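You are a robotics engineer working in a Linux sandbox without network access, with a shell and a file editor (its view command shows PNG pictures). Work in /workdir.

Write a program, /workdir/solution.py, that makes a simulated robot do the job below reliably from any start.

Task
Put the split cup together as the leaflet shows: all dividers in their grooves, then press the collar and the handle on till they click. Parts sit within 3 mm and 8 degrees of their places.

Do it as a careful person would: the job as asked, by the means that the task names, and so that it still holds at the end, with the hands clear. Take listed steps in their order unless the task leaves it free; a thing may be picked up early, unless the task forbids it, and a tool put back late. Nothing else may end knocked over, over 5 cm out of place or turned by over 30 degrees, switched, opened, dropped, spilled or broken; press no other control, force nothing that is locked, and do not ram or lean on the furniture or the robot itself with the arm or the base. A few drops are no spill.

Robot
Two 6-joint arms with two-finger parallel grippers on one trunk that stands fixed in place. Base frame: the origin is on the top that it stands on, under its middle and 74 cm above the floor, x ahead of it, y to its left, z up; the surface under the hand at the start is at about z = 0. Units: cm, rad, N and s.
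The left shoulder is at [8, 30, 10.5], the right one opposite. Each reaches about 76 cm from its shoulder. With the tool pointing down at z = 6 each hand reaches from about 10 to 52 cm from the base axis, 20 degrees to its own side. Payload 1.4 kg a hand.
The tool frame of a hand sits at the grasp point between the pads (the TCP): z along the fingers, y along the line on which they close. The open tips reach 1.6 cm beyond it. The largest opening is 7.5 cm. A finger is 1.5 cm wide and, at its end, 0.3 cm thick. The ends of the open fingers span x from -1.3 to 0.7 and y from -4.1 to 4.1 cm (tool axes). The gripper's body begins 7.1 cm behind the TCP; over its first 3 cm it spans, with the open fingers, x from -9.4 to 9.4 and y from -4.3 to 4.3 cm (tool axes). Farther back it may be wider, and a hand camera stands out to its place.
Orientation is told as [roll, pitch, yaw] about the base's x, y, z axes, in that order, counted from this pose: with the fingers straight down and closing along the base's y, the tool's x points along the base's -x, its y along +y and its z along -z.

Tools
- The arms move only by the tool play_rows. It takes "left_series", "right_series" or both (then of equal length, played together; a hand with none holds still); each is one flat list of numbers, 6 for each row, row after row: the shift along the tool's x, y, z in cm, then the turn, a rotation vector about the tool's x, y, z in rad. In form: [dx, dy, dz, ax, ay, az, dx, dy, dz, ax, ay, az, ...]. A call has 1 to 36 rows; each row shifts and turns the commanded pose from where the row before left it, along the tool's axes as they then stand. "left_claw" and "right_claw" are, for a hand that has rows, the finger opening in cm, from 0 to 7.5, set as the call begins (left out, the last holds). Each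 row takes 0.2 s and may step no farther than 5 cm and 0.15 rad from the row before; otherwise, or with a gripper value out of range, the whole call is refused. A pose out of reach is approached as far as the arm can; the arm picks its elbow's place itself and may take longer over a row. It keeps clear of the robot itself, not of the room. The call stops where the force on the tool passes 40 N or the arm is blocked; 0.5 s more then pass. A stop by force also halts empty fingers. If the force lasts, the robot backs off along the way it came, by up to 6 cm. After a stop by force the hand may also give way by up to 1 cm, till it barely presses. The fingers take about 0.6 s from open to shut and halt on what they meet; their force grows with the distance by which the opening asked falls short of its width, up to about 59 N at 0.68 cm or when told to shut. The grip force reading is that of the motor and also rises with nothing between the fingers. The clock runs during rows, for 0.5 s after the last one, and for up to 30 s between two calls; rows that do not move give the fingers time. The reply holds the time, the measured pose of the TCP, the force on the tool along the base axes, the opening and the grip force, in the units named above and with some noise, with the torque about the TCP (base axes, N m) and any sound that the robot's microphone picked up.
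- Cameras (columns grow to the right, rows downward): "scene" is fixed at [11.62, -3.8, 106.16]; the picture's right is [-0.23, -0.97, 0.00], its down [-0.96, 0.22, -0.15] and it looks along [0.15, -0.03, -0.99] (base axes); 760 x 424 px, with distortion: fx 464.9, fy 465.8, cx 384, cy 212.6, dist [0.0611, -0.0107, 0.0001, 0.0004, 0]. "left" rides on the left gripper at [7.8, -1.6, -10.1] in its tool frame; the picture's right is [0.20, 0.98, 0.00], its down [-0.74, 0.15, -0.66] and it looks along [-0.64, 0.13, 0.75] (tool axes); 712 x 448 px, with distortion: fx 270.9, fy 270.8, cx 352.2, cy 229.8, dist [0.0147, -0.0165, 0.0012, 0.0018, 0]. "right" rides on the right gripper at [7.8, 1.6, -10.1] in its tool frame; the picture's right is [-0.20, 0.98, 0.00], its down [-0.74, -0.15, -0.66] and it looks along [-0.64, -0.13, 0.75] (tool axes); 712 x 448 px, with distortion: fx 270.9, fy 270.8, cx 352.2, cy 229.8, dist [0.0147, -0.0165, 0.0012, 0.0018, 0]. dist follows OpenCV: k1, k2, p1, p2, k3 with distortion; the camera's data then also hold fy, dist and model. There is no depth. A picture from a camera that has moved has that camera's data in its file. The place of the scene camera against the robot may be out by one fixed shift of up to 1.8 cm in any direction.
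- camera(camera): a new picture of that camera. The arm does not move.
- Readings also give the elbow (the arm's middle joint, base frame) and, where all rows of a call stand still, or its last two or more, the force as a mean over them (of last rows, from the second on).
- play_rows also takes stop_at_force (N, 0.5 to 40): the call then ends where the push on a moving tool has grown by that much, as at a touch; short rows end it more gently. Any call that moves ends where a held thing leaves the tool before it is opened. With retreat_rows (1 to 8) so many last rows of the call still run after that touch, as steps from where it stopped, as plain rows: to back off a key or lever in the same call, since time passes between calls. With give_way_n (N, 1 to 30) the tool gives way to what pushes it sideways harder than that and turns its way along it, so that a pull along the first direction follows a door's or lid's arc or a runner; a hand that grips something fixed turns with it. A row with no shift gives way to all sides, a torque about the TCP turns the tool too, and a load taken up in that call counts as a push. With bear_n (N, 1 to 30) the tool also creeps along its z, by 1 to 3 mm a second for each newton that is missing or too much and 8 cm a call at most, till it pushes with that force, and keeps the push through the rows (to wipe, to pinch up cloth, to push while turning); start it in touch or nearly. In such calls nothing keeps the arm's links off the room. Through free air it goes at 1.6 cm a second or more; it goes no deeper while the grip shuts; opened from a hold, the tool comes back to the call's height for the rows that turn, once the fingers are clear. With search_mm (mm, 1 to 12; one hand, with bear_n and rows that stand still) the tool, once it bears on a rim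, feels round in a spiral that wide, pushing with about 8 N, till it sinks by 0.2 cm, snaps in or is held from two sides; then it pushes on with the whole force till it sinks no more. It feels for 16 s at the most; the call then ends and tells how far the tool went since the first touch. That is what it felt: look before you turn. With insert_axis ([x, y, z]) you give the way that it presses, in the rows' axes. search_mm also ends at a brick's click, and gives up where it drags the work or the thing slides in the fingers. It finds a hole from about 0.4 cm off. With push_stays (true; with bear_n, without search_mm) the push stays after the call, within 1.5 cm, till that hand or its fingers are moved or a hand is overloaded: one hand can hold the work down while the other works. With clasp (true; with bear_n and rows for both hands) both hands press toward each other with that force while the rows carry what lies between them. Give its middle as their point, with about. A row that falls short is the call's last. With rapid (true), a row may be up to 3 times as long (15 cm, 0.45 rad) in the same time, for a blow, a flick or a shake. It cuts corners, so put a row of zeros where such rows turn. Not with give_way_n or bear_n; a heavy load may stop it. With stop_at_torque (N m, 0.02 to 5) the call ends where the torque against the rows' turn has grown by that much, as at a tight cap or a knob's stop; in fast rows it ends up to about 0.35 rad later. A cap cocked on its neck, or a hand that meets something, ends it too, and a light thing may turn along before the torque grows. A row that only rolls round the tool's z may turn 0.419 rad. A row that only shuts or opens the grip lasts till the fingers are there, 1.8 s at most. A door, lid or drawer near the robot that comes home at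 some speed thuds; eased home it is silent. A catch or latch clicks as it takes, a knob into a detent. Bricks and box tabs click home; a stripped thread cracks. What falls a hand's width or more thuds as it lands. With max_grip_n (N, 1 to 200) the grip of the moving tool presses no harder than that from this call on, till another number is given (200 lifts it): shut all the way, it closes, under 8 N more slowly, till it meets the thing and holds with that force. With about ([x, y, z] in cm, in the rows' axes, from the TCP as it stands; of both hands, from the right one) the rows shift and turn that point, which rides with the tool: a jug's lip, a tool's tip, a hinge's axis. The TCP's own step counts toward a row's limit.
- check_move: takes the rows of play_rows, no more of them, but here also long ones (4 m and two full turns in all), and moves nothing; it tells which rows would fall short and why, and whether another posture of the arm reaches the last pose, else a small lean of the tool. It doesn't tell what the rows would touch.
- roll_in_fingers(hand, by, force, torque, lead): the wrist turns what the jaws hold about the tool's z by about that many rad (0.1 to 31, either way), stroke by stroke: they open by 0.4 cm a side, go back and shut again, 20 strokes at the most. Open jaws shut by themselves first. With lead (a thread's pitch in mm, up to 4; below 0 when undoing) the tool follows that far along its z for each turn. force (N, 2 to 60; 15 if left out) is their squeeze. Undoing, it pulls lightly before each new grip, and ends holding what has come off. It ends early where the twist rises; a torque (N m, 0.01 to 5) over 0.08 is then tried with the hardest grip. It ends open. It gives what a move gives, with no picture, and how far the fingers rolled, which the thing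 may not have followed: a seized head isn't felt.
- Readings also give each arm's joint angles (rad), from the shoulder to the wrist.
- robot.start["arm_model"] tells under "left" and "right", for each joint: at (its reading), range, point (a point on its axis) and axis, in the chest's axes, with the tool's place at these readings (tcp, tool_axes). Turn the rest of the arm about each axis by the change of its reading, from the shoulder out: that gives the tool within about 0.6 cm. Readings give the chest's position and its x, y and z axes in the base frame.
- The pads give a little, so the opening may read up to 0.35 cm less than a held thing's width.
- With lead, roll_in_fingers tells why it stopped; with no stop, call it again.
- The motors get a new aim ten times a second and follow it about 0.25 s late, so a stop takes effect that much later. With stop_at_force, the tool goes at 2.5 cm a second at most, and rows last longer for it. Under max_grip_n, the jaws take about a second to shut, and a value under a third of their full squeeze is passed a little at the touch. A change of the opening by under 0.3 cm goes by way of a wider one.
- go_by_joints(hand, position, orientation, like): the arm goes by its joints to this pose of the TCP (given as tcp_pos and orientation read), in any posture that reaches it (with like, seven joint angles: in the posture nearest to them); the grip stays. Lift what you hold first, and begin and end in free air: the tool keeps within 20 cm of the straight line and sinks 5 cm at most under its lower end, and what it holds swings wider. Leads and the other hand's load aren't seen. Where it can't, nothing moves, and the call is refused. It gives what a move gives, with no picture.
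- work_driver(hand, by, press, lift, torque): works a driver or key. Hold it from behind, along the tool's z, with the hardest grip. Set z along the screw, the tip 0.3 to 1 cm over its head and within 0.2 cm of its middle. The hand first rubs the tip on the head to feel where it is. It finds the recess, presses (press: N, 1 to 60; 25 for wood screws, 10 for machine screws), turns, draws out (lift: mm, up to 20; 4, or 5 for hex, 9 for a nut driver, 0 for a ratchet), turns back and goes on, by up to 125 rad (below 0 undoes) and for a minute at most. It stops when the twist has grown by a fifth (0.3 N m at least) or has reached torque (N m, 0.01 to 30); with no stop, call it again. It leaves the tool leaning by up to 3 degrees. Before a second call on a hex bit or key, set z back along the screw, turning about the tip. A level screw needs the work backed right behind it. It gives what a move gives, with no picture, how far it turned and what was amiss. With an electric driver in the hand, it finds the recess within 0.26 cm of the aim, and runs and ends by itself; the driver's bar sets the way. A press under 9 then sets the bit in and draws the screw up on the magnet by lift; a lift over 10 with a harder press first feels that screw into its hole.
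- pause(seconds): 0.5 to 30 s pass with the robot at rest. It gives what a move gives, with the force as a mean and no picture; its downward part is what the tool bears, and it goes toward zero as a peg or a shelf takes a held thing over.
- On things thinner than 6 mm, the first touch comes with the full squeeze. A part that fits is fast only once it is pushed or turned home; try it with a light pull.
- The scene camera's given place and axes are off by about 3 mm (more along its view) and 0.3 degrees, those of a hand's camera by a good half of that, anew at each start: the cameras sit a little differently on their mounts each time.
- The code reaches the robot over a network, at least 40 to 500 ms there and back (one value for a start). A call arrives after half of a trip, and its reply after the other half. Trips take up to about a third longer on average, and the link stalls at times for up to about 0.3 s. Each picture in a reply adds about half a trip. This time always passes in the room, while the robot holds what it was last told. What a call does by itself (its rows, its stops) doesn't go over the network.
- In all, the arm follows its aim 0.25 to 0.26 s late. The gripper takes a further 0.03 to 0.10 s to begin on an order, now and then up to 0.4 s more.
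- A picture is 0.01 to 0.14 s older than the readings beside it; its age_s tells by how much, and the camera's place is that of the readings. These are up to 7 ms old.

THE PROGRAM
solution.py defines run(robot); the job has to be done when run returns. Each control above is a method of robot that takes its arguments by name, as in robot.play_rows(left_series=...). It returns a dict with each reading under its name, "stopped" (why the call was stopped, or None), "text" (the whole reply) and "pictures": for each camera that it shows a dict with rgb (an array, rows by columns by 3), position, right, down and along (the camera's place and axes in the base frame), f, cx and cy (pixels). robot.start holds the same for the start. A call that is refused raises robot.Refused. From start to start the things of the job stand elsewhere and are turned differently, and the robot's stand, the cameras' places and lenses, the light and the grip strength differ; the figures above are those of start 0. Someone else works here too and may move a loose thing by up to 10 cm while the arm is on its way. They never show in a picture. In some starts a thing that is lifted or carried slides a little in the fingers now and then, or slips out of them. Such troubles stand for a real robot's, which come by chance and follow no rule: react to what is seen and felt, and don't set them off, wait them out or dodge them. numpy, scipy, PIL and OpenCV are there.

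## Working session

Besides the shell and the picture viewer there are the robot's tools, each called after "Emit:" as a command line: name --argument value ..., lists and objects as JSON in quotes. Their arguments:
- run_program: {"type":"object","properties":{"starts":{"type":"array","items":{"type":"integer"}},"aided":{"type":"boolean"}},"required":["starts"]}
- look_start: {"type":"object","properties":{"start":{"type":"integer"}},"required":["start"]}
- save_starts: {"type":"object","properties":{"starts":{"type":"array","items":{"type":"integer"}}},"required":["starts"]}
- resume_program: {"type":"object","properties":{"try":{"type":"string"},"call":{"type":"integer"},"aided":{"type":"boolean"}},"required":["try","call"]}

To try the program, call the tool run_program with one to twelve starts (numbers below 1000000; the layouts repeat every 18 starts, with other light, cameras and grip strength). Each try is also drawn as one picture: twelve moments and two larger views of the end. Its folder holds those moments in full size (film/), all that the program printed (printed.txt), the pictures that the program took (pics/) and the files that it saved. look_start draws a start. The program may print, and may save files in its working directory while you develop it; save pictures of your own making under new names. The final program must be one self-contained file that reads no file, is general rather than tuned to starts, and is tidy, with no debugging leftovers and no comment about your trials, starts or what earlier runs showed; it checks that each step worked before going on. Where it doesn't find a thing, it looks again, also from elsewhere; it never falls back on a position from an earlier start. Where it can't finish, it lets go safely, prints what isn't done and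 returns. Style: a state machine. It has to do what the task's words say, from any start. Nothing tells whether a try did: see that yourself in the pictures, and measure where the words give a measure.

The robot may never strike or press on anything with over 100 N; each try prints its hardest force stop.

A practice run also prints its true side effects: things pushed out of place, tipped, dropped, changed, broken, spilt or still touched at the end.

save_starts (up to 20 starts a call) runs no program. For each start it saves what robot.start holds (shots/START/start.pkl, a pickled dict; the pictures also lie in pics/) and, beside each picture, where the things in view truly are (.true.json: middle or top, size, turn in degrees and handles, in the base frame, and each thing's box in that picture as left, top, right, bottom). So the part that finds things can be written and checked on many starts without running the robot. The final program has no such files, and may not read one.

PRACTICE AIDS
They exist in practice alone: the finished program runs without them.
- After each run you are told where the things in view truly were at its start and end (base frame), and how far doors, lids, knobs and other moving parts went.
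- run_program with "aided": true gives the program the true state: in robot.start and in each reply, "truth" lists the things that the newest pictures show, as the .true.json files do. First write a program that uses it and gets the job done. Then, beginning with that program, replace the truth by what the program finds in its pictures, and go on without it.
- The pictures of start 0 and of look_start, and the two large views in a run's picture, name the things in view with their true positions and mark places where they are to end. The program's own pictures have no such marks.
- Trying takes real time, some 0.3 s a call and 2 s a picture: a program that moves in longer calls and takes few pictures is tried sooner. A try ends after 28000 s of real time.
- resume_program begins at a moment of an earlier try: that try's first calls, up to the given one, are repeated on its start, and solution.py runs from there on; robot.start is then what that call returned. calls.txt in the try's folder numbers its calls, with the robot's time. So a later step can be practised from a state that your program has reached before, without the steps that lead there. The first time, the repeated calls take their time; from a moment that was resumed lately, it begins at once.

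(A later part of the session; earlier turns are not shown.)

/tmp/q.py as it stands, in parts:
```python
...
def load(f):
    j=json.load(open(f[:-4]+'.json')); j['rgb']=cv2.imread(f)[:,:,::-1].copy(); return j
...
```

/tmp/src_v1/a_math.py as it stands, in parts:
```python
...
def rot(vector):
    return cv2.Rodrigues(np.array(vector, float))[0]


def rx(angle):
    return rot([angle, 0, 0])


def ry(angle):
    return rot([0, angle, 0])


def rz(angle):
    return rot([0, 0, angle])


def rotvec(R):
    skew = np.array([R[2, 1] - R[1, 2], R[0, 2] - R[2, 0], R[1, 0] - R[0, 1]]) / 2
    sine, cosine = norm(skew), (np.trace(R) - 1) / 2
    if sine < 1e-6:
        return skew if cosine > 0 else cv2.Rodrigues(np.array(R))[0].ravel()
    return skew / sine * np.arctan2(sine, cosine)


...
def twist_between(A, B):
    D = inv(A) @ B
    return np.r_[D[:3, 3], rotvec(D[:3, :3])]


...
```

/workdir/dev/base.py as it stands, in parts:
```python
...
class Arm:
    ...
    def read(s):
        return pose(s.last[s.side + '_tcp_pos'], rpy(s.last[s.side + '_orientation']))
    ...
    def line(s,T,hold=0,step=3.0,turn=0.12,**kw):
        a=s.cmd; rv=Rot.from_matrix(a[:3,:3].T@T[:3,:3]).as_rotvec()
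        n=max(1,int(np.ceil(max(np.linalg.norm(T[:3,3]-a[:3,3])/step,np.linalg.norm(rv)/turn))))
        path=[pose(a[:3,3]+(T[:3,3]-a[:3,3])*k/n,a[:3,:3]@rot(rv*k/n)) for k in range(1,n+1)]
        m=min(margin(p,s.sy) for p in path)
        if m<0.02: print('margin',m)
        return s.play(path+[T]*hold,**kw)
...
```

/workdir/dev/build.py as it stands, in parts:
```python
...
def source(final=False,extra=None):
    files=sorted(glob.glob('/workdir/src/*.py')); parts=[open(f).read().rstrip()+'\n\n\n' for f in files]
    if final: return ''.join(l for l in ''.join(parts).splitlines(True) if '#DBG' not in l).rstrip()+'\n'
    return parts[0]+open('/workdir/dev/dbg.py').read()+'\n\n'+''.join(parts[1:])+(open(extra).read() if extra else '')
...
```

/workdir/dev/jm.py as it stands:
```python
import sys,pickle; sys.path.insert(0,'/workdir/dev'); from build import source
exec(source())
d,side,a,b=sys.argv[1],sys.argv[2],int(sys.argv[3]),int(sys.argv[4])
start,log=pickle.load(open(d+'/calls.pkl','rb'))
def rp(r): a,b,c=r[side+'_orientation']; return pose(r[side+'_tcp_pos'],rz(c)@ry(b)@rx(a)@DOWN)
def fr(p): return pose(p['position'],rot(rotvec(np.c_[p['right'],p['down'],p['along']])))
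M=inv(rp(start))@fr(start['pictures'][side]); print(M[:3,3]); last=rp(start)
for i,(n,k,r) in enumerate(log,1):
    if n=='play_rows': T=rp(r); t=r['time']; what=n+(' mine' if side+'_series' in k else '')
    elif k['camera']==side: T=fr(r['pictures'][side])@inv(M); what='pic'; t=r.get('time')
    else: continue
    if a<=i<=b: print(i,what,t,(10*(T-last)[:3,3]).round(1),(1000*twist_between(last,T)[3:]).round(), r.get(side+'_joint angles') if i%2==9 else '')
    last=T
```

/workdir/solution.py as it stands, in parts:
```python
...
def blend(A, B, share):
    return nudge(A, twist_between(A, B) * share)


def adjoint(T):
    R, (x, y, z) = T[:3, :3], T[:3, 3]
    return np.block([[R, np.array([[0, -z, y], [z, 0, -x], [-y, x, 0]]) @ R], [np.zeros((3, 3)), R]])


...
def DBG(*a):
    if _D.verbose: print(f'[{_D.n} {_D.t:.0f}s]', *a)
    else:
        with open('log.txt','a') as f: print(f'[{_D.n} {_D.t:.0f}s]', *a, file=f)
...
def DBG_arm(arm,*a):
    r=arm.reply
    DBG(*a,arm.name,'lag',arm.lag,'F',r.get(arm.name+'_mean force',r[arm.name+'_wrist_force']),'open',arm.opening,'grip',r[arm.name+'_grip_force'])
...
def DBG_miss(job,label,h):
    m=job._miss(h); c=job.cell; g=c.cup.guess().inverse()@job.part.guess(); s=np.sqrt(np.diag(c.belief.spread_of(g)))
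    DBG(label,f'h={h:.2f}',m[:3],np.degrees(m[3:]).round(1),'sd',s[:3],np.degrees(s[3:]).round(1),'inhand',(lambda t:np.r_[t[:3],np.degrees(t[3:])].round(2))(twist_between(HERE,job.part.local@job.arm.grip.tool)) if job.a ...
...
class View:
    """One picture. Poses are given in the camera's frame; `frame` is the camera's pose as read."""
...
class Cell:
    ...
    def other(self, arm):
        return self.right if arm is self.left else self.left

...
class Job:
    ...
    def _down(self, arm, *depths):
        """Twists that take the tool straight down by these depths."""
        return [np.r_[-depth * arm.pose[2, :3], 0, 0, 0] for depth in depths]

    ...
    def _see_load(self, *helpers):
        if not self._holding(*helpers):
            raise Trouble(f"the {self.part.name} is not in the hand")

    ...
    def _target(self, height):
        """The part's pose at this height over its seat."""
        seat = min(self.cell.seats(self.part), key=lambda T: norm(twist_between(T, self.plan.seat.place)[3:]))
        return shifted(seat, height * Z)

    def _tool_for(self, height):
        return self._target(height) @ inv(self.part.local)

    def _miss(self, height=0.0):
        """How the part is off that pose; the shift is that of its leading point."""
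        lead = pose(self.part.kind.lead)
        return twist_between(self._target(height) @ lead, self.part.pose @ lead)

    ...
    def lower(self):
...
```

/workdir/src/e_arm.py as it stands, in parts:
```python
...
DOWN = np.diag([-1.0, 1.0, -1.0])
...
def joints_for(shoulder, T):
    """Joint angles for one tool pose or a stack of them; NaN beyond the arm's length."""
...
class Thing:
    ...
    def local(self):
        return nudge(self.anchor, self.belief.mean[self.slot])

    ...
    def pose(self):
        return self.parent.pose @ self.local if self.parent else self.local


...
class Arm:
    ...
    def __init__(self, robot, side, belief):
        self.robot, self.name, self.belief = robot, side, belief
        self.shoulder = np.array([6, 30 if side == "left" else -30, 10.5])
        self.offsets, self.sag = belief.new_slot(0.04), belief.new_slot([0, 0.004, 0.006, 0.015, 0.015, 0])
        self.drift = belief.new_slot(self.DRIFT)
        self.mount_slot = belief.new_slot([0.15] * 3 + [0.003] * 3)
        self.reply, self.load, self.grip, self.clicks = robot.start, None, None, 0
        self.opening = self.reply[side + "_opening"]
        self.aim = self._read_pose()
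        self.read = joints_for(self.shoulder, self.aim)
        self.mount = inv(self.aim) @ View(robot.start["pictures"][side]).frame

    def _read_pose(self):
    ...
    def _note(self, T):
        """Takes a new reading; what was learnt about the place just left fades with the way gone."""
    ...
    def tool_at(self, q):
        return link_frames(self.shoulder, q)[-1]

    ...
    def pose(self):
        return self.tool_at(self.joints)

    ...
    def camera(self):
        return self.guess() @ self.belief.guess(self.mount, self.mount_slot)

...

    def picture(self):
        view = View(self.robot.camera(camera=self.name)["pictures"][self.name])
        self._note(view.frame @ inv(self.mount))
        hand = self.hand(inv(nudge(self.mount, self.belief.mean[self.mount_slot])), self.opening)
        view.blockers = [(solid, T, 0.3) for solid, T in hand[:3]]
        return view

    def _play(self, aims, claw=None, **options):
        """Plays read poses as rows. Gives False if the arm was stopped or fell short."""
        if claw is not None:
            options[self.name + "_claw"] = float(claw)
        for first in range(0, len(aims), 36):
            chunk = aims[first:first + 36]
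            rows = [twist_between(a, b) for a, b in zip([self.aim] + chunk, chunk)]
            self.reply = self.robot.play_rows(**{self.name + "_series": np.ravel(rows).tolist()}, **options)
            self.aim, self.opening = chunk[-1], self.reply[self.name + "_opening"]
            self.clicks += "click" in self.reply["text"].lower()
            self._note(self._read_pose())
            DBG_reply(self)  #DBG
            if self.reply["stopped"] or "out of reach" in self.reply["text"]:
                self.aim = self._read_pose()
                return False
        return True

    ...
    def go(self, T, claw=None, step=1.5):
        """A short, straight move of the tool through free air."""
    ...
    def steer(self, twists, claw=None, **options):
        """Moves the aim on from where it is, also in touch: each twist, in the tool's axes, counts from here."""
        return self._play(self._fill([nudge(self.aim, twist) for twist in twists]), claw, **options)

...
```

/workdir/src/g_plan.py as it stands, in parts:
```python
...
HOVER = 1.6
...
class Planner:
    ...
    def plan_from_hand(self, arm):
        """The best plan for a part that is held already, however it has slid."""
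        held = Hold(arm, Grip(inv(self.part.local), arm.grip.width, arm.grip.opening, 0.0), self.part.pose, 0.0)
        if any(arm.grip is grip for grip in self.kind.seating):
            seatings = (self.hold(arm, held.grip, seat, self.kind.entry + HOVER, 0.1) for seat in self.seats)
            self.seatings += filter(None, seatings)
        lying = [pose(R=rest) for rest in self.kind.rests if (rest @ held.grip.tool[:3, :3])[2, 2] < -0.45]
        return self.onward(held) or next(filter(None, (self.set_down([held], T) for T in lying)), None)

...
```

```bash
cd /workdir; python3 dev/jm.py runs/007_start17 left 148 170 | head -24; python3 - <<'E'
import pickle,sys,numpy as np
sys.path.insert(0,'/workdir/dev'); from build import source
exec(source())
for s in (2,6,7,17):
  start,log=pickle.load(open(f'/workdir/runs/007_start{s}/calls.pkl','rb'))
  for side in ('left','right'):
    def rp(r): a,b,c=r[side+'_orientation']; return pose(r[side+'_tcp_pos'],rz(c)@ry(b)@rx(a)@DOWN)
    def fr(p): return pose(p['position'],rot(rotvec(np.c_[p['right'],p['down'],p['along']])))
    M=inv(rp(start))@fr(start['pictures'][side]); E=[];F=[]
    for i,(n,k,r) in enumerate(log):
        if n=='camera' and k['camera']==side:
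            prev=[x for x in log[:i] if x[0]=='play_rows'][-1]
            (E if side+'_series' in prev[1] else F).append(twist_between(M,inv(rp(prev[2]))@fr(r['pictures'][side])))
    for X_ in (E,F):
        X_=np.array(X_)*[10,10,10,1000,1000,1000]; print(s,side,len(X_),X_.mean(0).round(1),X_.std(0).round(2))
E
```

```text
[ 7.75 -1.57 -9.98]
148 play_rows mine 321.6 [ -69.9 -329.3 -132. ] [ 933.  551. -380.] 
150 pic None [-0.7  0.4 -0.2] [0. 3. 3.] 
151 play_rows 325.5 [-0.2 -1.   0.2] [ 1.  0. -3.] 
152 play_rows 326.8 [ 0.   0.  -0.1] [0. 0. 0.] 
153 play_rows 328.0 [0. 0. 0.] [0. 0. 0.] 
155 pic None [ 0.1  1.  -0.2] [-1. -0.  2.] 
156 play_rows 331.4 [-0.2 -1.   0.2] [ 1.  0. -2.] 
157 play_rows 332.6 [ 0.   0.  -0.1] [0. 0. 0.] 
159 pic None [ 0.1  1.  -0.1] [-1.  0.  2.] 
160 play_rows 335.3 [-0.1 -1.   0.1] [ 1. -0. -2.] 
161 play_rows 336.6 [0. 0. 0.] [0. 0. 0.] 
162 play_rows 337.8 [-0.1  0.   0. ] [0. 0. 0.] 
164 pic None [ 0.2  1.  -0.3] [-1.  0.  2.] 
165 play_rows 340.6 [-0.2 -1.   0.2] [ 1. -0. -2.] 
166 play_rows 341.9 [0. 0. 0.] [0. 0. 0.] 
167 play_rows 343.1 [0. 0. 0.] [0. 0. 0.] 
169 pic None [ 0.1  1.  -0.2] [-1.  1.  2.] 
170 play_rows 346.8 [-0.1 -1.   0.1] [ 1. -1. -2.] 
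2 left 76 [ 0.3 -0.2 -0.3  1.5 -0.1 -0.4] [0.29 0.26 0.22 1.15 0.87 0.71]
2 left 31 [ 0.7 -0.1 -0.5  0.8 -0.2 -0.2] [0.58 0.35 0.24 0.97 0.68 0.54]
2 right 60 [ 0.3  0.6  0.5 -2.7 -2.7  0.6] [ 0.75  0.29  0.43  8.36 21.06 20.4 ]
2 right 48 [ -0.7   0.5  -0.1 -17.6  18.8  23.1] [ 0.54  0.21  0.27 59.27 70.77 84.75]
6 left 51 [-0.4  0.1 -0.6  0.5  0.5  0.2] [0.35 0.25 0.29 0.87 0.9  0.52]
6 left 14 [-0.   0.2 -0.3 -0.5  0.7  1.1] [0.37 0.15 0.22 0.97 0.51 0.75]
6 right 43 [-0.9 -0.2  0.3 -1.2  0.4  0.6] [0.58 0.47 0.5  1.16 0.84 1.32]
6 right 26 [-1.  -0.8  0.4 -0.9  0.9  2.2] [0.2  0.31 0.11 1.2  1.38 2.12]
7 left 33 [ 0.4 -0.  -0.4  1.3  1.3 -0.6] [0.34 0.25 0.29 0.89 0.82 0.87]
7 left 47 [ 0.5  0.  -0.7  1.3  1.5 -0.1] [0.49 0.25 0.37 0.64 0.98 0.56]
7 right 90 [ 0.9  0.2 -0.  -2.  -0.3 -1.3] [0.71 0.41 0.35 1.05 0.94 0.89]
7 right 18 [ 0.3  0.6 -0.2 -1.9 -0.2 -1.1] [0.91 0.38 0.37 0.91 1.11 0.97]
17 left 22 [ 0.  -0.3 -0.8  1.3  0.4  2.1] [0.29 0.3  0.18 0.69 0.89 0.64]
17 left 14 [ 0.4  0.5 -0.4 -0.1 -0.3  1.4] [0.31 0.4  0.22 0.75 0.88 1.09]
17 right 27 [-0.6 -0.8 -1.1  0.8 -2.5  0.4] [0.33 0.34 0.39 2.65 2.42 2.42]
17 right 13 [ 0.1 -0.2 -0.2  3.6 -3.5 -1.1] [0.48 0.44 0.39 2.76 5.39 4.65]
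```

```bash
cd /workdir; python3 - <<'E'
import pickle,sys,numpy as np
sys.path.insert(0,'/workdir/dev'); from build import source
exec(source()); np.set_printoptions(precision=3)
for s,side in ((2,'right'),(17,'right'),(7,'left')):
    start,log=pickle.load(open(f'/workdir/runs/007_start{s}/calls.pkl','rb')); sh=np.array([6,30 if side=='left' else -30,10.5])
    def rp(r): a,b,c=r[side+'_orientation']; return pose(r[side+'_tcp_pos'],rz(c)@ry(b)@rx(a)@DOWN)
    def fr(p): return pose(p['position'],rot(rotvec(np.c_[p['right'],p['down'],p['along']])))
    M=inv(rp(start))@fr(start['pictures'][side]); last=None; n_=0
    for i,(n,k,r) in enumerate(log):
        if n=='camera' and k['camera']==side:
            prev=[x for x in log[:i] if x[0]=='play_rows'][-1][2]
            e=1000*twist_between(M,inv(rp(prev))@fr(r['pictures'][side]))[3:]
            o=np.array(prev[side+'_orientation'])
            if (last is None or norm(o-last)>0.1) and n_<9 and (norm(e)>7 or s==7):
                n_+=1; J=np.array(prev[side+'_joint angles']); q=joints_for(sh,rp(prev)); q2=joints_for(sh,fr(r['pictures'][side])@inv(M))
                print(s,i,o,e.round(),'J',J,'q',q,'qpic-q',(1000*(q2-q)).round()); last=o
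print(start['arm_model']['right'])
E
```

```text
2 28 [ 1.047  0.002 -0.538] [-1. 15. -3.] J [ 0.499 -0.597  0.     2.587  0.171  1.114  1.285] q [ 0.499 -0.596  1.014 -1.398  0.457 -1.285] qpic-q [ -4.  -5.   5. -10.   3.  10.]
2 417 [ 0.031 -0.639  1.541] [-27.  -3.   6.] J [ 0.67   0.     0.     2.011  0.709  1.075 -0.773] q [ 0.669  0.001  0.44  -0.862  0.496  0.773] qpic-q [ -5. -13.   6. -16.  18. -13.]
2 486 [ 0.052 -0.316  1.548] [-27.  45. -75.] J [ 0.803  0.204  0.     1.714  1.025  1.319 -0.73 ] q [ 0.802  0.204  0.143 -0.547  0.251  0.729] qpic-q [ 26. -45.  41. -35.  -5.  52.]
17 29 [ 0.073 -0.51   1.457] [-6.  2. -4.] J [ 0.965  0.274  0.     1.44   1.002  1.272 -0.447] q [ 0.965  0.274 -0.131 -0.569  0.299  0.446] qpic-q [ -3. -10.  14.  -9.   2.   5.]
17 70 [ 1.003  0.087 -0.578] [  1. -10.   8.] J [-0.101 -0.646  0.     2.527  0.689  0.691  0.799] q [-0.101 -0.648  0.956 -0.882  0.879 -0.801] qpic-q [-2. -0.  2.  4.  0. -7.]
17 148 [ 0.081 -0.481  1.454] [ 8. -6.  2.] J [ 0.677 -0.042  0.     1.637  1.246  1.18  -0.737] q [ 0.678 -0.041  0.066 -0.323  0.391  0.737] qpic-q [-5.  2.  4.  1. -5.  1.]
7 12 [ 0.187 -0.298 -1.859] [ 1.  2. -2.] J [ 1.035  0.276  0.     1.178  1.346  1.485 -0.78 ] q [-1.035  0.278 -0.395 -0.223 -0.086 -0.781] qpic-q [ 2.  1. -1.  1. -0.  1.]
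7 14 [-0.03  -0.352 -0.48 ] [-0.  1. -0.] J [1.07  0.497 0.    0.99  1.342 1.738 0.559] q [-1.07   0.499 -0.585 -0.226  0.168  0.559] qpic-q [-1. -3.  6. -2.  1.  1.]
7 16 [ 0.181 -0.314 -2.337] [ 2.  1. -0.] J [ 0.976  0.428  0.     1.107  1.356  1.309 -1.299] q [-0.975  0.43  -0.468 -0.212 -0.263 -1.3  ] qpic-q [ 0.  1. -1.  0.  2.  1.]
7 31 [-1.035 -0.002  0.555] [1. 2. 1.] J [ 0.738 -0.412  0.     2.503  0.033  1.335  1.424] q [-0.739 -0.411  0.932 -1.539 -0.236  1.425] qpic-q [-1. -4.  4.  1.  0.  1.]
7 55 [ 0.002 -0.539 -1.577] [ 2.  0. -1.] J [ 0.255  0.035  0.     1.604  1.356  1.051 -1.285] q [-0.254  0.034  0.034 -0.216 -0.52  -1.283] qpic-q [ 1.  2. -2.  2.  1. -1.]
7 139 [-1.026  0.005  0.301] [2. 3. 1.] J [ 0.621 -0.353  0.     2.428  0.147  1.025  1.199] q [-0.622 -0.352  0.858 -1.425 -0.544  1.201] qpic-q [ 2. -2.  3.  4. -3. -3.]
7 176 [ 0.003 -0.354 -1.534] [0. 1. 0.] J [ 0.461  0.12   0.     1.473  1.37   1.262 -1.045] q [-0.461  0.122 -0.101 -0.198 -0.308 -1.045] qpic-q [ 1. -0.  1. -1.  1. -0.]
7 182 [-0.307 -0.187  0.318] [1. 2. 0.] J [-0.136 -0.192  0.     1.838  1.258  1.302  0.185] q [ 0.136 -0.193  0.265 -0.312 -0.268  0.186] qpic-q [ 2. -1.  2.  2.  0. -2.]
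7 193 [-0.178 -0.321 -0.473] [-0.  1. -0.] J [0.576 0.497 0.    1.25  1.056 1.426 0.099] q [-0.575  0.499 -0.322 -0.514 -0.145  0.098] qpic-q [ 0. -3.  3.  0.  1.  1.]
{'at': [0.00733, 0.46391, 0.0, 1.28875, 1.42105, 1.56626, 0.01292], 'range': [[-2.58309, 3.01942], [-1.53589, 2.05949], [0.0, 0.0], [0.03491, 3.05433], [-1.53589, 1.53589], [0.03491, 3.10669], [-2.05949, 2.05949]], 'point': [[6.0, -30.0, -4.09], [8.0, -29.98, 0.0], [8.0, -29.98, 0.0], [19.81, -29.9, 23.61], [44.99, -29.71, 25.09], [48.7, -29.69, 17.56], [44.64, -29.7, 14.16]], 'axis': [[0.0, 0.0, 1.0], [-0.0073, 1.0, 0.0], [0.0, 0.0, 0.0], [-0.0073, 1.0, 0.0], [-0.0073, 1.0, 0.0], [-0.9995, -0.0073, 0.0319], [-0.032, 0.0043, -0.9995]], 'slides': [False, False, False, False, False, False, False], 'tcp': [39.83, -29.62, 1.21], 'tool_axes': [[-0.9995, 0.0056, 0.032], [0.0057, 1.0, 0.0041], [-0.032, 0.0043, -0.9995]]}
```

```bash
cd /workdir; python3 - <<'E'
def sub(f,a,b,n=1):
    s=open(f).read(); assert s.count(a)>=1,(f,a); open(f,'w').write(s.replace(a,b,n))
f='src/e_arm.py'
sub(f,'''        self.mount = inv(self.aim) @ View(robot.start["pictures"][side]).frame
''','''        self.mount = self.mean_mount = inv(self.aim) @ View(robot.start["pictures"][side]).frame
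        self.pictures = 0
''')
sub(f,'''        view = View(self.robot.camera(camera=self.name)["pictures"][self.name])
        self._note(view.frame @ inv(self.mount))
''','''        view = View(self._listen(self.robot.camera(camera=self.name))["pictures"][self.name])
        self.pictures += 1
        self.mean_mount = blend(self.mean_mount, inv(self.tool_at(self.read)) @ view.frame, 1 / self.pictures)
        self._note(view.frame @ inv(self.mean_mount))
''')
sub(f,'''    def picture(self):''','''    def _listen(self, reply):
        heard = [line for line in reply["text"].splitlines() if line.startswith("heard")]
        self.clicks += any("snap" in line or "click" in line for line in heard)
        return reply

    def picture(self):''')
sub(f,'''            self.reply = self.robot.play_rows(**{self.name + "_series": np.ravel(rows).tolist()}, **options)
''','''            self.reply = self._listen(self.robot.play_rows(**{self.name + "_series": np.ravel(rows).tolist()}, **options))
''')
sub(f,'''            self.clicks += "click" in self.reply["text"].lower()
''','')
sub(f,'[0.15] * 3 + [0.003] * 3','[0.18] * 3 + [0.005] * 3')
sub('src/g_plan.py','self.kind.entry + HOVER, 0.1) for seat','self.kind.entry + HOVER, 0.5) for seat')
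E
cat > dev/resume.py <<'E'
import sys,glob,base64,zlib,os; sys.path.insert(0,'/workdir/dev'); from build import source
# usage: resume.py run call [state] [python file or code run after restore]
fs=sorted(glob.glob(f'/workdir/runs/{sys.argv[1]}/snaps/{int(sys.argv[2]):04d}_{sys.argv[3] if len(sys.argv)>3 else ""}*.pkl')); print(fs)
p=sys.argv[4] if len(sys.argv)>4 else ''
if os.path.exists(p): p=open(p).read()
s=source()+f'\nSNAP={base64.b64encode(zlib.compress(open(fs[-1],"rb").read()))!r}\nPATCH={p!r}\n'
open('/workdir/solution.py','w').write(s)
E
cat > /tmp/x1.py <<'E'
def experiment(job):
    cell=job.cell; arm=job.arm; helper=cell.other(arm); entry=6.15
    for a in cell.arms: a.mean_mount=a.mount; a.pictures=0
    def hover(off,h=0.2):
        for k in range(6):
            goal=job._target(entry+h)@pose((0,off,0))@inv(job.part.local)
            arm.go(goal); m=job._miss(entry+h); m[1]-=off
            if abs(m[1])<0.05 and abs(m[0])<0.12 and abs(m[2])<0.1: break
        return k+1,m[:3]
    def lat(d):
        return adjoint(inv(arm.pose)@job.part.pose)@np.r_[d,0,0,0]
    job._see_load()
    for mode,off in [('drag',0.3),('drag',-0.3),('search',0.25),('search',-0.25),('drag',0.2),('search',0.35),('peck',0),('peck',0),('peck',0),('peck',0),('peck',0),('peck',0)]:
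        arm.go(job._tool_for(entry+0.5)); job._see_load()
        DBG('==',mode,off,hover(off))
        if mode=='search':
            ok=arm._play([arm.aim]*3,None,bear_n=8,search_mm=5,insert_axis=(-arm.pose[2,:3]).tolist())
            DBG_arm(arm,'searched',ok,job._miss(entry)[:3])
        else:
            arm.steer(job._down(arm,0.2,0.4,0.6,0.6)); DBG_arm(arm,'pushed',job._miss(entry)[:3])
            for k in range(6):
                m=job._miss(entry)
                if m[2]<-0.25: break
                d=np.array([0,-m[1]-0.1*np.sign(m[1]),-0.03])
                arm.steer([lat(d/2),lat(d),lat(d)]); DBG_arm(arm,' dragged',job._miss(entry)[:3])
        job._see_load(); DBG_miss(job,'seen',entry)
        for k in range(3):
            h=job._miss(entry)[2]
            if h>0.3: break
            arm.go(job._tool_for(min(entry+h+3,entry+0.7)))
    raise SystemExit
experiment(job)
E
ls runs/007_start17/snaps | tail -12; python3 dev/resume.py 007_start17 150 align /tmp/x1.py
```

```text
0131_pick.pkl
0146_bring.pkl
0150_align.pkl
0169_engage.pkl
0179_recover.pkl
0180_make_plan.pkl
0180_recover.pkl
0181_make_plan.pkl
0181_recover.pkl
0182_finish.pkl
0182_make_plan.pkl
0184_report.pkl
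['/workdir/runs/007_start17/snaps/0150_align.pkl']
```

Emit:
resume_program --try "007_start17" --call 150

```text
start 17: the program ran to its end; ended at 602 s after 178 calls; force stops 0; side effects: sc short1 is still touched; picture: runs/008_start17/film.png
truly, at the start (base frame, cm): tall divider middle [26.5, 6.0, 7.2], turned -90.0 degrees; tall divider middle [33.5, 18.0, 7.2], turned -90.0 degrees; short divider middle [26.5, 18.0, 6.3], turned -90.0 degrees; short divider middle [33.5, 6.0, 6.3], turned -90.0 degrees; spout collar middle [24.3, -30.6, 2.7], turned 171.0 degrees; cup handle middle [37.2, -8.4, 2.6], turned 35.0 degrees; split cup middle [29.5, -9.1, 5.3], turned -90.0 degrees; divider board middle [35.5, -8.0, 3.4], turned -90.0 degrees; folded teal painting shirt middle [38.0, 56.5, 3.1], turned -89.0 degrees; folded teal painting shirt middle [39.0, 56.9, 1.0], turned -91.0 degrees; split cup leaflet middle [63.0, -8.0, 13.3], turned -90.0 degrees
truly, at the end (base frame, cm): tall divider middle [29.3, -8.0, 8.5], turned -86.0 degrees; tall divider middle [27.6, -8.1, 8.5], turned -86.0 degrees; short divider middle [25.7, -8.2, 14.6], turned -88.0 degrees; short divider middle [30.9, -7.9, 7.6], turned -86.0 degrees; spout collar middle [24.3, -30.6, 2.7], turned 171.0 degrees; cup handle middle [37.2, -8.4, 2.6], turned 35.0 degrees; split cup middle [28.5, -9.1, 6.2], turned -86.0 degrees; divider board middle [35.5, -8.0, 3.4], turned -90.0 degrees; split cup leaflet middle [63.0, -8.0, 13.3], turned -90.0 degrees
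```

```bash
cd /workdir; dev/lg 008_start17 0 999 | sed 's/ right lag.*F/ F/; s/ open.*//; s/ sd .*//' | cut -c1-260 | grep -v REJ | head -120;  grep -c REJ runs/008_start17/log.txt
```

```text
[159] == drag .3 (6, ([-.17, .09, .01]))
[160] pushed [-.26 .42 .14] F [-.5, -1.2, 3.1]
[161] dragged [-.35 .35 .14] F [.7, -.2, 5.6]
[162] dragged [-.33 .3 .15] F [1.2, .3, 4.6]
[163] dragged [-.35 .24 .18] F [2.5, -.4, 5.1]
[164] dragged [-.31 .23 .15] F [1.4, .4, 4.5]
[165] dragged [-.31 .12 .18] F [2.4, .1, 4.1]
[166] dragged [-.33 .1 .16] F [3.1, .7, 5.3]
[167] seen h=6.15 [-. .32 -.03] [3.7 -.2 -1.1]
[173] == drag -.3 (2, ([-.04, .05, .03]))
[174] pushed [-.12 -.15 -.] F [3.0, 2.2, 5.3]
[175] dragged [-.11 -.11 -.01] F [-.2, .5, 2.5]
[176] dragged [-.12 -.05 -.01] F [-1.5, .7, .6]
[177] dragged [-.1 -.03 -.01] F [-1.9, -.6, 1.1]
[178] dragged [-.1 . -.01] F [-3.0, -.4, 1.1]
[179] dragged [-.1 . -.01] F [-2.5, -.7, 1.0]
[180] dragged [-.11 -.02 -.01] F [-.7, -.3, 3.5]
[181] seen h=6.15 [-.05 -.08 -.02] [-.1 .8 -.3]
[187] == search .25 (2, ([.03, .03, -.01]))
[188] !! right None ['the right tool went since the first touch: [-.2, -.13, -.03]']
[188] searched True [-.47 .59 .02] F [-.75, -1.08, 11.43]
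[189] seen h=6.15 [-.46 .51 -.03] [3.3 4.2 -.1]
[200] == search -.25 (6, ([-.25, -.02, .04]))
[201] !! right None ['the right tool went since the first touch: [-.3, -.17, -.08]']
[201] searched True [-.88 .19 -.15] F [-.57, .17, 11.11]
[202] seen h=6.15 [-.16 .06 -.32] [3.4 -.5 .4]
[213] == drag .2 (6, ([-.15, .02, .26]))
[214] pushed [-.13 .24 .38] F [-2.1, -5.1, 8.8]
[215] dragged [-.1 .2 .37] F [.0, -4.2, 10.6]
[216] dragged [-.09 .19 .37] F [.8, -4.9, 10.3]
[217] dragged [-.07 .17 .32] F [-.9, -3.7, 11.1]
[218] dragged [-.12 .14 .34] F [.3, -3.9, 10.0]
[219] dragged [-.12 .14 .35] F [.7, -3.7, 10.5]
[220] dragged [-.06 .14 .24] F [1.7, -1.1, 11.7]
[221] seen h=6.15 [.15 .31 .19] [3.7 .1 -.7]
[232] == search .35 (6, ([.17, -.16, -.19]))
[233] !! right stopped in row 3 (right hand): it sank and bears again, or is held from two sides; the commanded pose is now the measured one ['the right tool went since t
[233] searched False [-.73 .29 -.89] F [-.69, -2.12, 10.54]
[234] seen h=6.15 [-1.17 .62 -.13] [-1.1 6.1 -3.]
[244] == peck 0 (6, ([.07, -.06, .03]))
[245] pushed [.05 -.12 -.28] F [.3, 1.0, 1.7]
[246] seen h=6.15 [.39 .08 -.51] [.4 -1.6 .5]
[255] == peck 0 (6, ([-.14, .15, .35]))
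[256] pushed [-.17 .17 .52] F [-1.6, -3.5, 14.2]
[257] dragged [-.23 .15 .52] F [-.4, -4.6, 13.6]
[258] dragged [-.35 .17 .53] F [.1, -4.8, 13.7]
[259] dragged [-.37 .14 .56] F [1.4, -3.7, 14.0]
[260] dragged [-.47 .15 .57] F [.6, -4.6, 14.2]
[261] dragged [-.48 .14 .55] F [.6, -4.2, 13.1]
[262] dragged [-.53 .13 .57] F [1.4, -4.0, 12.4]
[263] seen h=6.15 [-.21 .2 -.01] [3.4 .3 -.]
[274] == peck 0 (6, ([-.03, .13, .07]))
[275] pushed [-.06 .16 .24] F [1.2, -.2, 3.7]
[276] dragged [-.15 .16 .24] F [1.3, -.4, 3.6]
[277] dragged [-.2 .17 .25] F [2.4, -1.6, 3.5]
[278] dragged [-.21 .1 .28] F [2.6, -1.3, 2.7]
[279] dragged [-.23 .09 .29] F [1.7, -1.5, 3.9]
[280] dragged [-.24 . .28] F [2.4, -.5, 3.0]
[281] dragged [-.24 -.03 .28] F [1.5, .0, 3.7]
[282] seen h=6.15 [-.15 .57 -.27] [2.9 -.1 -1.1]
[289] == peck 0 (3, ([.02, .03, -.01]))
[290] pushed [-.09 .15 -.03] F [2.5, .7, 2.0]
[291] dragged [-.15 .11 -.03] F [1.0, -.7, 2.9]
[292] dragged [-.19 -. -.02] F [2.0, -.1, 2.5]
[293] dragged [-.15 .05 -.01] F [-1.0, .1, 1.0]
[294] dragged [-.18 . -.01] F [2.0, .5, 1.7]
[295] dragged [-.19 -. .01] F [2.7, -1.9, 1.7]
[296] dragged [-.19 -. .] F [1.8, -1.2, 2.4]
[297] seen h=6.15 [-.09 .45 -.31] [.8 -.4 -1.4]
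[304] == peck 0 (4, ([.07, -.01, -.02]))
[305] pushed [-.09 .05 -.12] F [-4.9, -.5, -3.7]
[306] dragged [-.16 -.03 -.1] F [1.6, -.1, .2]
[307] dragged [-.14 -.02 -.11] F [.6, -.7, .7]
[308] dragged [-.12 .01 -.11] F [-.5, -1.0, .1]
[309] dragged [-.15 -.03 -.11] F [.8, -.2, 1.8]
[310] dragged [-.07 .09 -.12] F [-5.3, -.2, -2.4]
[311] dragged [-.15 -.04 -.12] F [.6, -.3, 2.9]
[312] seen h=6.15 [-.08 .16 -.2] [.4 .3 -.3]
[318] == peck 0 (2, ([-.01, .02, -.01]))
[319] pushed [-.09 .09 -.11] F [2.7, .9, 5.1]
[320] dragged [-.16 .03 -.09] F [.9, .4, .7]
[321] dragged [-.17 . -.09] F [.4, -1.2, .5]
[322] dragged [-.17 -.03 -.09] F [1.8, -1.5, 3.5]
[323] dragged [-.16 -.01 -.09] F [1.2, -.6, 1.7]
[324] dragged [-.15 .01 -.1] F [-.1, -.5, .8]
[325] dragged [-.17 -.03 -.08] F [1.4, .2, 2.3]
[326] seen h=6.15 [-.13 .11 -.22] [1.3 .4 .1]
5
```

```bash
cd /workdir; cat > /tmp/x1.py <<'E'
def experiment(job):
    cell=job.cell; arm=job.arm; helper=cell.other(arm); entry=6.15
    for a in cell.arms: a.mean_mount=a.mount; a.pictures=0
    def hover(off,h=0.3):
        for k in range(2):
            goal=job._target(entry+h)@pose((0,off,0))@inv(job.part.local)
            arm.go(goal); m=job._miss(entry+h); m[1]-=off
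            if abs(m[1])<0.08 and abs(m[0])<0.15 and abs(m[2])<0.12: break
    job._see_load()
    for off in (0.15,-0.15,0,0.25,-0.25,0.1):
      for mode,amp in [('trans',0.35),('rot',0.4),('rot',0.7)]:
        hover(off); job._see_load(); m=job._miss(entry)
        A=adjoint(inv(arm.pose)@job.part.pose); D=m[2]+0.45
        tw=[A@[-m[0]*min(1,k/4),amp*np.sin(k*pi/4),-D*k/32,-(mode=='rot')*amp*np.sin(k*pi/4)/22,0,0] for k in range(1,33)]
        arm.steer(tw+tw[-1:]); r=job._miss(entry)
        job._see_load(); s=job._miss(entry)
        DBG('==',mode,amp,'from',m[:3],np.degrees(m[3:]).round(1),'read',r[:3],'seen',s[:3],np.degrees(s[3:]).round(1),'IN' if s[2]<-0.15 else '--',arm.reply['right_wrist_force'],cell.cup.local[:3,3])
        arm.steer(job._down(arm,-0.5,-1.0,-1.0))
    raise SystemExit
experiment(job)
E
python3 dev/resume.py 007_start17 150 align /tmp/x1.py
```

```text
['/workdir/runs/007_start17/snaps/0150_align.pkl']
```

Emit:
resume_program --try "007_start17" --call 150

```text
start 17: the program ran to its end; ended at 558 s after 101 calls; force stops 0; side effects: sc short1 is still touched; picture: runs/009_start17/film.png
truly, at the start (base frame, cm): tall divider middle [26.5, 6.0, 7.2], turned -90.0 degrees; tall divider middle [33.5, 18.0, 7.2], turned -90.0 degrees; short divider middle [26.5, 18.0, 6.3], turned -90.0 degrees; short divider middle [33.5, 6.0, 6.3], turned -90.0 degrees; spout collar middle [24.3, -30.6, 2.7], turned 171.0 degrees; cup handle middle [37.2, -8.4, 2.6], turned 35.0 degrees; split cup middle [29.5, -9.1, 5.3], turned -90.0 degrees; divider board middle [35.5, -8.0, 3.4], turned -90.0 degrees; folded teal painting shirt middle [38.0, 56.5, 3.1], turned -89.0 degrees; folded teal painting shirt middle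 [39.0, 56.9, 1.0], turned -91.0 degrees; split cup leaflet middle [63.0, -8.0, 13.3], turned -90.0 degrees
truly, at the end (base frame, cm): tall divider middle [30.4, -8.0, 7.6], turned -90.0 degrees; tall divider middle [28.6, -8.0, 7.6], turned -90.0 degrees; short divider middle [27.0, -8.0, 13.5], turned -90.0 degrees; short divider middle [32.0, -8.0, 6.7], turned -90.0 degrees; spout collar middle [24.3, -30.6, 2.7], turned 171.0 degrees; cup handle middle [37.2, -8.4, 2.6], turned 35.0 degrees; split cup middle [29.5, -9.0, 5.3], turned -90.0 degrees; divider board middle [35.5, -8.0, 3.4], turned -90.0 degrees; split cup leaflet middle [63.0, -8.0, 13.3], turned -90.0 degrees
```

```bash
cd /workdir; W=200 dev/lg 009_start17 0 999 | grep "==\|!!"
```

```text
[156] == trans .35 from [.22 .19 .33] [-. -.2 .1] read [-.35 .28 .15] seen [-.05 .37 -.01] [.3 .4 -.1] -- [-.3, -.7, 2.0] [.02 . .]
[161] == rot .4 from [.1 .26 .26] [-.2 -.3 -.4] read [-.02 .11 -.44] seen [.06 .04 -.49] [-.4 -.6 -.3] IN [-4.6, -3.3, -4.4] [.02 . .]
[167] == rot .7 from [.16 .19 .23] [-.1 -.2 -.3] read [.04 .06 -.57] seen [.07 .04 -.59] [-. -.2 -.1] IN [-2.6, .3, -1.2] [.02 . .]
[173] == trans .35 from [.15 -.01 .2] [-.2 -.4 -.] read [-.09 -.2 .04] seen [-.02 -.28 -.03] [.3 .3 -.1] -- [-.3, .1, 2.8] [.02 . .]
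[178] == rot .4 from [-.01 -.13 .32] [-.1 .3 -.1] read [.03 -.03 -.36] seen [-.01 -.02 -.28] [.8 .1 -.1] IN [-1.3, -1.1, -1.1] [.02 . .]
[184] == rot .7 from [-.02 -.14 .41] [-.3 .2 -.1] read [.02 -.16 -.14] seen [-.04 -.11 -.04] [.3 .5 -.4] -- [-2.2, -.7, 1.6] [.02 . .]
[190] == trans .35 from [.01 .01 .31] [-.2 . .1] read [-.26 .16 .04] seen [-.05 .24 -.03] [.7 .5 -.1] -- [.3, .1, .7] [.02 . .]
[196] == rot .4 from [-.01 -.01 .11] [-.4 -.1 -.1] read [-.05 .05 -.4] seen [.06 -.03 -.46] [.5 -.4 .] IN [-2.2, -.4, -1.4] [.02 . .]
[202] == rot .7 from [-.11 -.05 .27] [-.1 .3 .3] read [.03 -.04 -.62] seen [.07 -.02 -.68] [. -.2 .1] IN [-1.8, -.5, -.7] [.02 . .]
[207] == trans .35 from [.12 .22 .2] [-.3 . -.3] read [-.06 .33 -.06] seen [-.03 .4 -.01] [. .6 -.5] -- [-.5, -1.2, 1.4] [.02 . .]
[212] == rot .4 from [-.01 .31 .32] [-.5 -.4 -.5] read [-.06 .13 -.2] seen [-.03 .05 -.31] [-. -.5 -.] IN [-1.3, .2, -.8] [.02 . .]
[217] == rot .7 from [-.04 .32 .39] [. -. .2] read [-.01 .06 -.67] seen [.07 .04 -.74] [-.6 -.2 -.2] IN [-2.9, -.1, -2.4] [.02 . .]
[223] == trans .35 from [.14 -.23 .18] [-.2 -.3 -.4] read [-.01 -.51 .01] seen [.02 -.59 -.02] [.1 . -.7] -- [-2.0, -.1, 3.0] [.02 . .]
[229] == rot .4 from [-.04 -.14 .39] [.3 .1 .3] read [.1 -.17 -.08] seen [-.02 -.17 -.03] [1.2 .3 .4] -- [-1.2, -1.3, -.2] [.02 . .]
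[234] == rot .7 from [-.05 -.27 .37] [-.2 -.2 .2] read [-.24 -.51 .08] seen [-.05 -.53 -.03] [.1 .8 .1] -- [-3.5, -1.2, .1] [.02 . .]
[239] == trans .35 from [.06 .03 .43] [-.2 .2 -.] read [-.08 .15 -.07] seen [-.01 .21 -.04] [.5 .1 .] -- [-.4, -.3, 1.8] [.02 . .]
[245] == rot .4 from [-. .19 .37] [.3 . .1] read [-. .03 -.7] seen [-.01 -.02 -.72] [-.1 -.3 .2] IN [-2.0, .2, -1.6] [.02 . .]
[250] == rot .7 from [-.02 .14 .31] [-.2 -.2 .3] read [-.04 .02 -.45] seen [.06 .02 -.51] [. .1 .2] IN [-.8, -.2, -1.1] [.02 . .]
```

```bash
cd /workdir; dev/lg 007_start2 186 278 | grep -v "STATE \(align\|engage\|lower\|make_plan\)\|REJ" | sed 's/ sd .*//; s/ grip .*//' | cut -c1-200; echo; dev/lg 007_start2 335 378 | grep -v "STATE \(align\|engage\|lower\|make_plan\)\|REJ" | sed 's/ sd .*//; s/ grip .*//' | cut -c1-200
```

```text
[186] lowered [.1 -.02 3.81] left lag [.02 .06 -.07] F [.6, -.7, 1.4] open .19
[187] lowered [.13 . 1.91] left lag [. .09 -.11] F [.0, -.7, .9] open .19
[188] lowered [.03 -.01 .47] left lag [.02 .04 -.07] F [.8, .2, .3] open .19
[189] home [.13 -.02 .06] left lag [.05 .04 -.52] F [2.2, -1.8, 5.9] open .19
[191] home h=0.00 [. .03 .01] [. . .1]
[193] STATE check second short
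[195] checked h=0.00 [. .05 .04] [.2 .4 .2]
[195] [([30.4, 2.0, 7.6], -90.0, 0), ([28.6, 2.0, 7.6], -90.0, 0), ([27.0, 2.0, 6.7], -90.0, 0), ([32.0, 2.0, 6.7], -90.0, 0), ([35.5, 2.0, 3.4], -90.0, 0)]
[195] STATE choose second short
[195] STATE find collar
[198] search scene:collar .56 (([33.65, -26.46, 2.7]), -5, ([., ., 1.]))
[200] search right:collar .61 (([33.89, -25.87, 2.7]), -4, ([., ., 1.]))
[202] search scene:handle .56 (([25.59, -24.92, 2.6]), 173, ([., 1., .]))
[204] search right:handle .66 (([25.7, -24. , 2.6]), -180, ([., 1., .]))
[204] [('collar', ([34.02, -25.8 , 2.68])), ('handle', ([25.69, -24.05, 2.57]))]
[204] PLAN right w0.89 at[-.1 -4.4 2.1] z[.3 -. -.9] x[-.9 .1 -.3] room0.84 c0.1 | seat None | meet None | spot [30. -11. 2.]
[204] STATE pick collar
[216] grasped [.05 -. -.08 . -. .] right lag [-.11 -.03 .01] F [-1.41, .14, -.11] open .77
[217] lifted right lag [.02 .06 .25] F [-.1, .7, -1.1] open .77
[218] STATE set_down collar
[222] set down [.03 .05 -.19 -. -. .] right lag [-.03 -. -.33] F [.5, .9, 3.4] open .77
[225] PLAN left w0.89 at[-.1 -4.4 2.1] z[.3 -. -.9] x[-.9 .1 -.3] room0.37 c0.2 | seat left w0.89 at[-.1 -4.4 2.1] z[-. -.3 -.9] x[-. .9 -.3] room0.68 c0.8 | meet None | 
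[225] STATE pick collar
[235] grasped [.01 -. -.04 . -. -.] left lag [-.09 -.02 .] F [1.4, -2.74, .63] open .75
[235] TROUBLE the left hand was stopped
[235] STATE recover collar
[236] PLAN left w0.89 at[-.2 -4.4 2.1] z[.3 -. -.9] x[-.9 .1 -.3] room0.34 c0.0 | seat left w0.89 at[-.2 -4.4 2.1] z[-. -.3 -.9] x[-. .9 -.3] room0.68 c0.6 | meet None | 
[236] STATE bring collar
[238] helper [22.32 -11.08 22.98] [.48 .63 -.61] 32.03377127304667
[240] arrived h=2.65 [-.08 .12 .05] [.1 .2 -.1]
[244] lined h=1.95 [-.03 .03 -.03] [.4 .3 -.2]
[248] lined h=1.40 [-.17 -.03 -.08] [-.2 .2 .3]
[252] lined h=1.40 [-.01 -.04 -.05] [-.2 -. -.2]
[253] pushed .0 [.19 .03 -.1] left lag [-.07 -. -.48] F [.7, -.1, 1.4] open .74
[255] engaged h=1.05 [.11 .06 -.18] [-.1 -.5 -.2]
[256] pushed 1.0 [.15 -.01 -.93] left lag [-.01 -.07 -.1] F [-1.9, 1.2, .2] open .74
[258] engaged h=1.05 [.04 .07 -.93] [.1 -.9 -.3]
[259] home [.11 .05 .11] left lag [-. -.1 -.56] F [-.4, 1.1, 3.6] open .74
[261] home h=0.00 [.04 .07 .05] [.1 -.8 -.2]
[263] STATE check collar
[265] checked h=0.00 [-.04 .05 -.02] [-.4 -.2 .3]
[265] [([29.5, 3.3, 8.9], -90.0, 0)]
[265] STATE press collar
[265] PLAN left w7.5 at[. .2 3.2] z[-. -. -1.] x[-1. -. .] room0.25 c0.5 | seat None | meet None | spot None
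[276] !! left None ['heard: snap']
[276] pressed [.04 .01 .04] left lag [.05 -.06 -.45] F [4.24, -4.0, 5.74] open 7.49
[277] pressed [.09 -. .08] left lag [.12 -.12 -1.13] F [2.6, -2.27, 7.48] open 7.47
[278] pressed [.13 .01 .11] left lag [.17 -.19 -1.81] F [1.16, -.45, 9.34] open 7.48

[339] grasped [.01 . -.04 . -. -.] left lag [. .07 .08] F [-.24, 1.71, .07] open 1.55
[343] STATE bring handle
[345] helper [18.68 -12.17 15.07] [.81 .4 -.42] 26.98573474516877
[347] arrived h=3.90 [.25 -.16 .05] [.4 -.5 -.9]
[351] lined h=3.20 [-.13 -.13 -.03] [-.4 .3 .2]
[357] lined h=2.65 [-.14 .06 .01] [-.1 -.1 .2]
[362] lined h=2.65 [. .03 .12] [-. -.2 .1]
[363] pushed .0 [.04 -.03 -.36] left lag [.04 -.04 -.26] F [1.4, -3.5, 2.5] open 1.54
[365] engaged h=2.30 [-.01 -. -.31] [-.2 -.1 .2]
[366] pushed 1.0 [.11 -.06 -.89] left lag [.13 -. -.09] F [-.2, 1.4, -.1] open 1.54
[368] engaged h=2.30 [.12 -.09 -.86] [.2 -.2 -.]
[369] lowered [.17 -.1 .4] left lag [.1 .17 -.02] F [.5, .1, -.1] open 1.54
[370] !! left None ['heard: snap']
[370] home [.17 -.07 .01] left lag [.09 .09 -.43] F [1.3, -3.1, 3.6] open 1.54
[372] home h=0.00 [.17 -.32 .07] [-. -. -.]
[374] STATE check handle
[376] checked h=0.00 [.08 -.14 -.11] [.5 .2 .2]
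[376] [([29.5, -5.4, 5.4], -91.0, 0)]
[376] STATE press handle
[376] PLAN right w0 at[.3 .2 2.9] z[. . -1.] x[-1. -. -.] room0.29 c0.3 | seat None | meet None | spot None
```

```bash
cd /workdir; ls runs/007_start2/pics | sed -n '1,4p'; ls runs/007_start2/pics | wc -l; python3 - <<'E'
import json,pickle,cv2,numpy as np
print([ (x['name'],x['size']) for x in json.load(open('/workdir/shots/2/pics/000_scene.true.json'))['things'] if 'handle' in x['name'] or 'collar' in x['name'] or x['name']=='split cup'])
start,log=pickle.load(open('/workdir/runs/007_start2/calls.pkl','rb'))
ims=[]
for n in (362,376,375,361):
    p=list(log[n-1][2]['pictures'].values())[0]; im=cv2.imdecode(p['png'],1)[::-1,::-1,::-1]; ims.append(np.clip(255*(im/255.)**0.75*1.1,0,255).astype(np.uint8))
cv2.imwrite('/tmp/a.png',np.vstack([np.hstack(ims[:2]),np.hstack(ims[2:])]))
E
```

```text
000_left.json
000_left.png
000_right.json
000_right.png
440
[('spout collar', [12.0, 9.7, 1.8]), ('cup handle', [5.0, 1.6, 5.5]), ('split cup', [10.7, 9.0, 7.0])]
```

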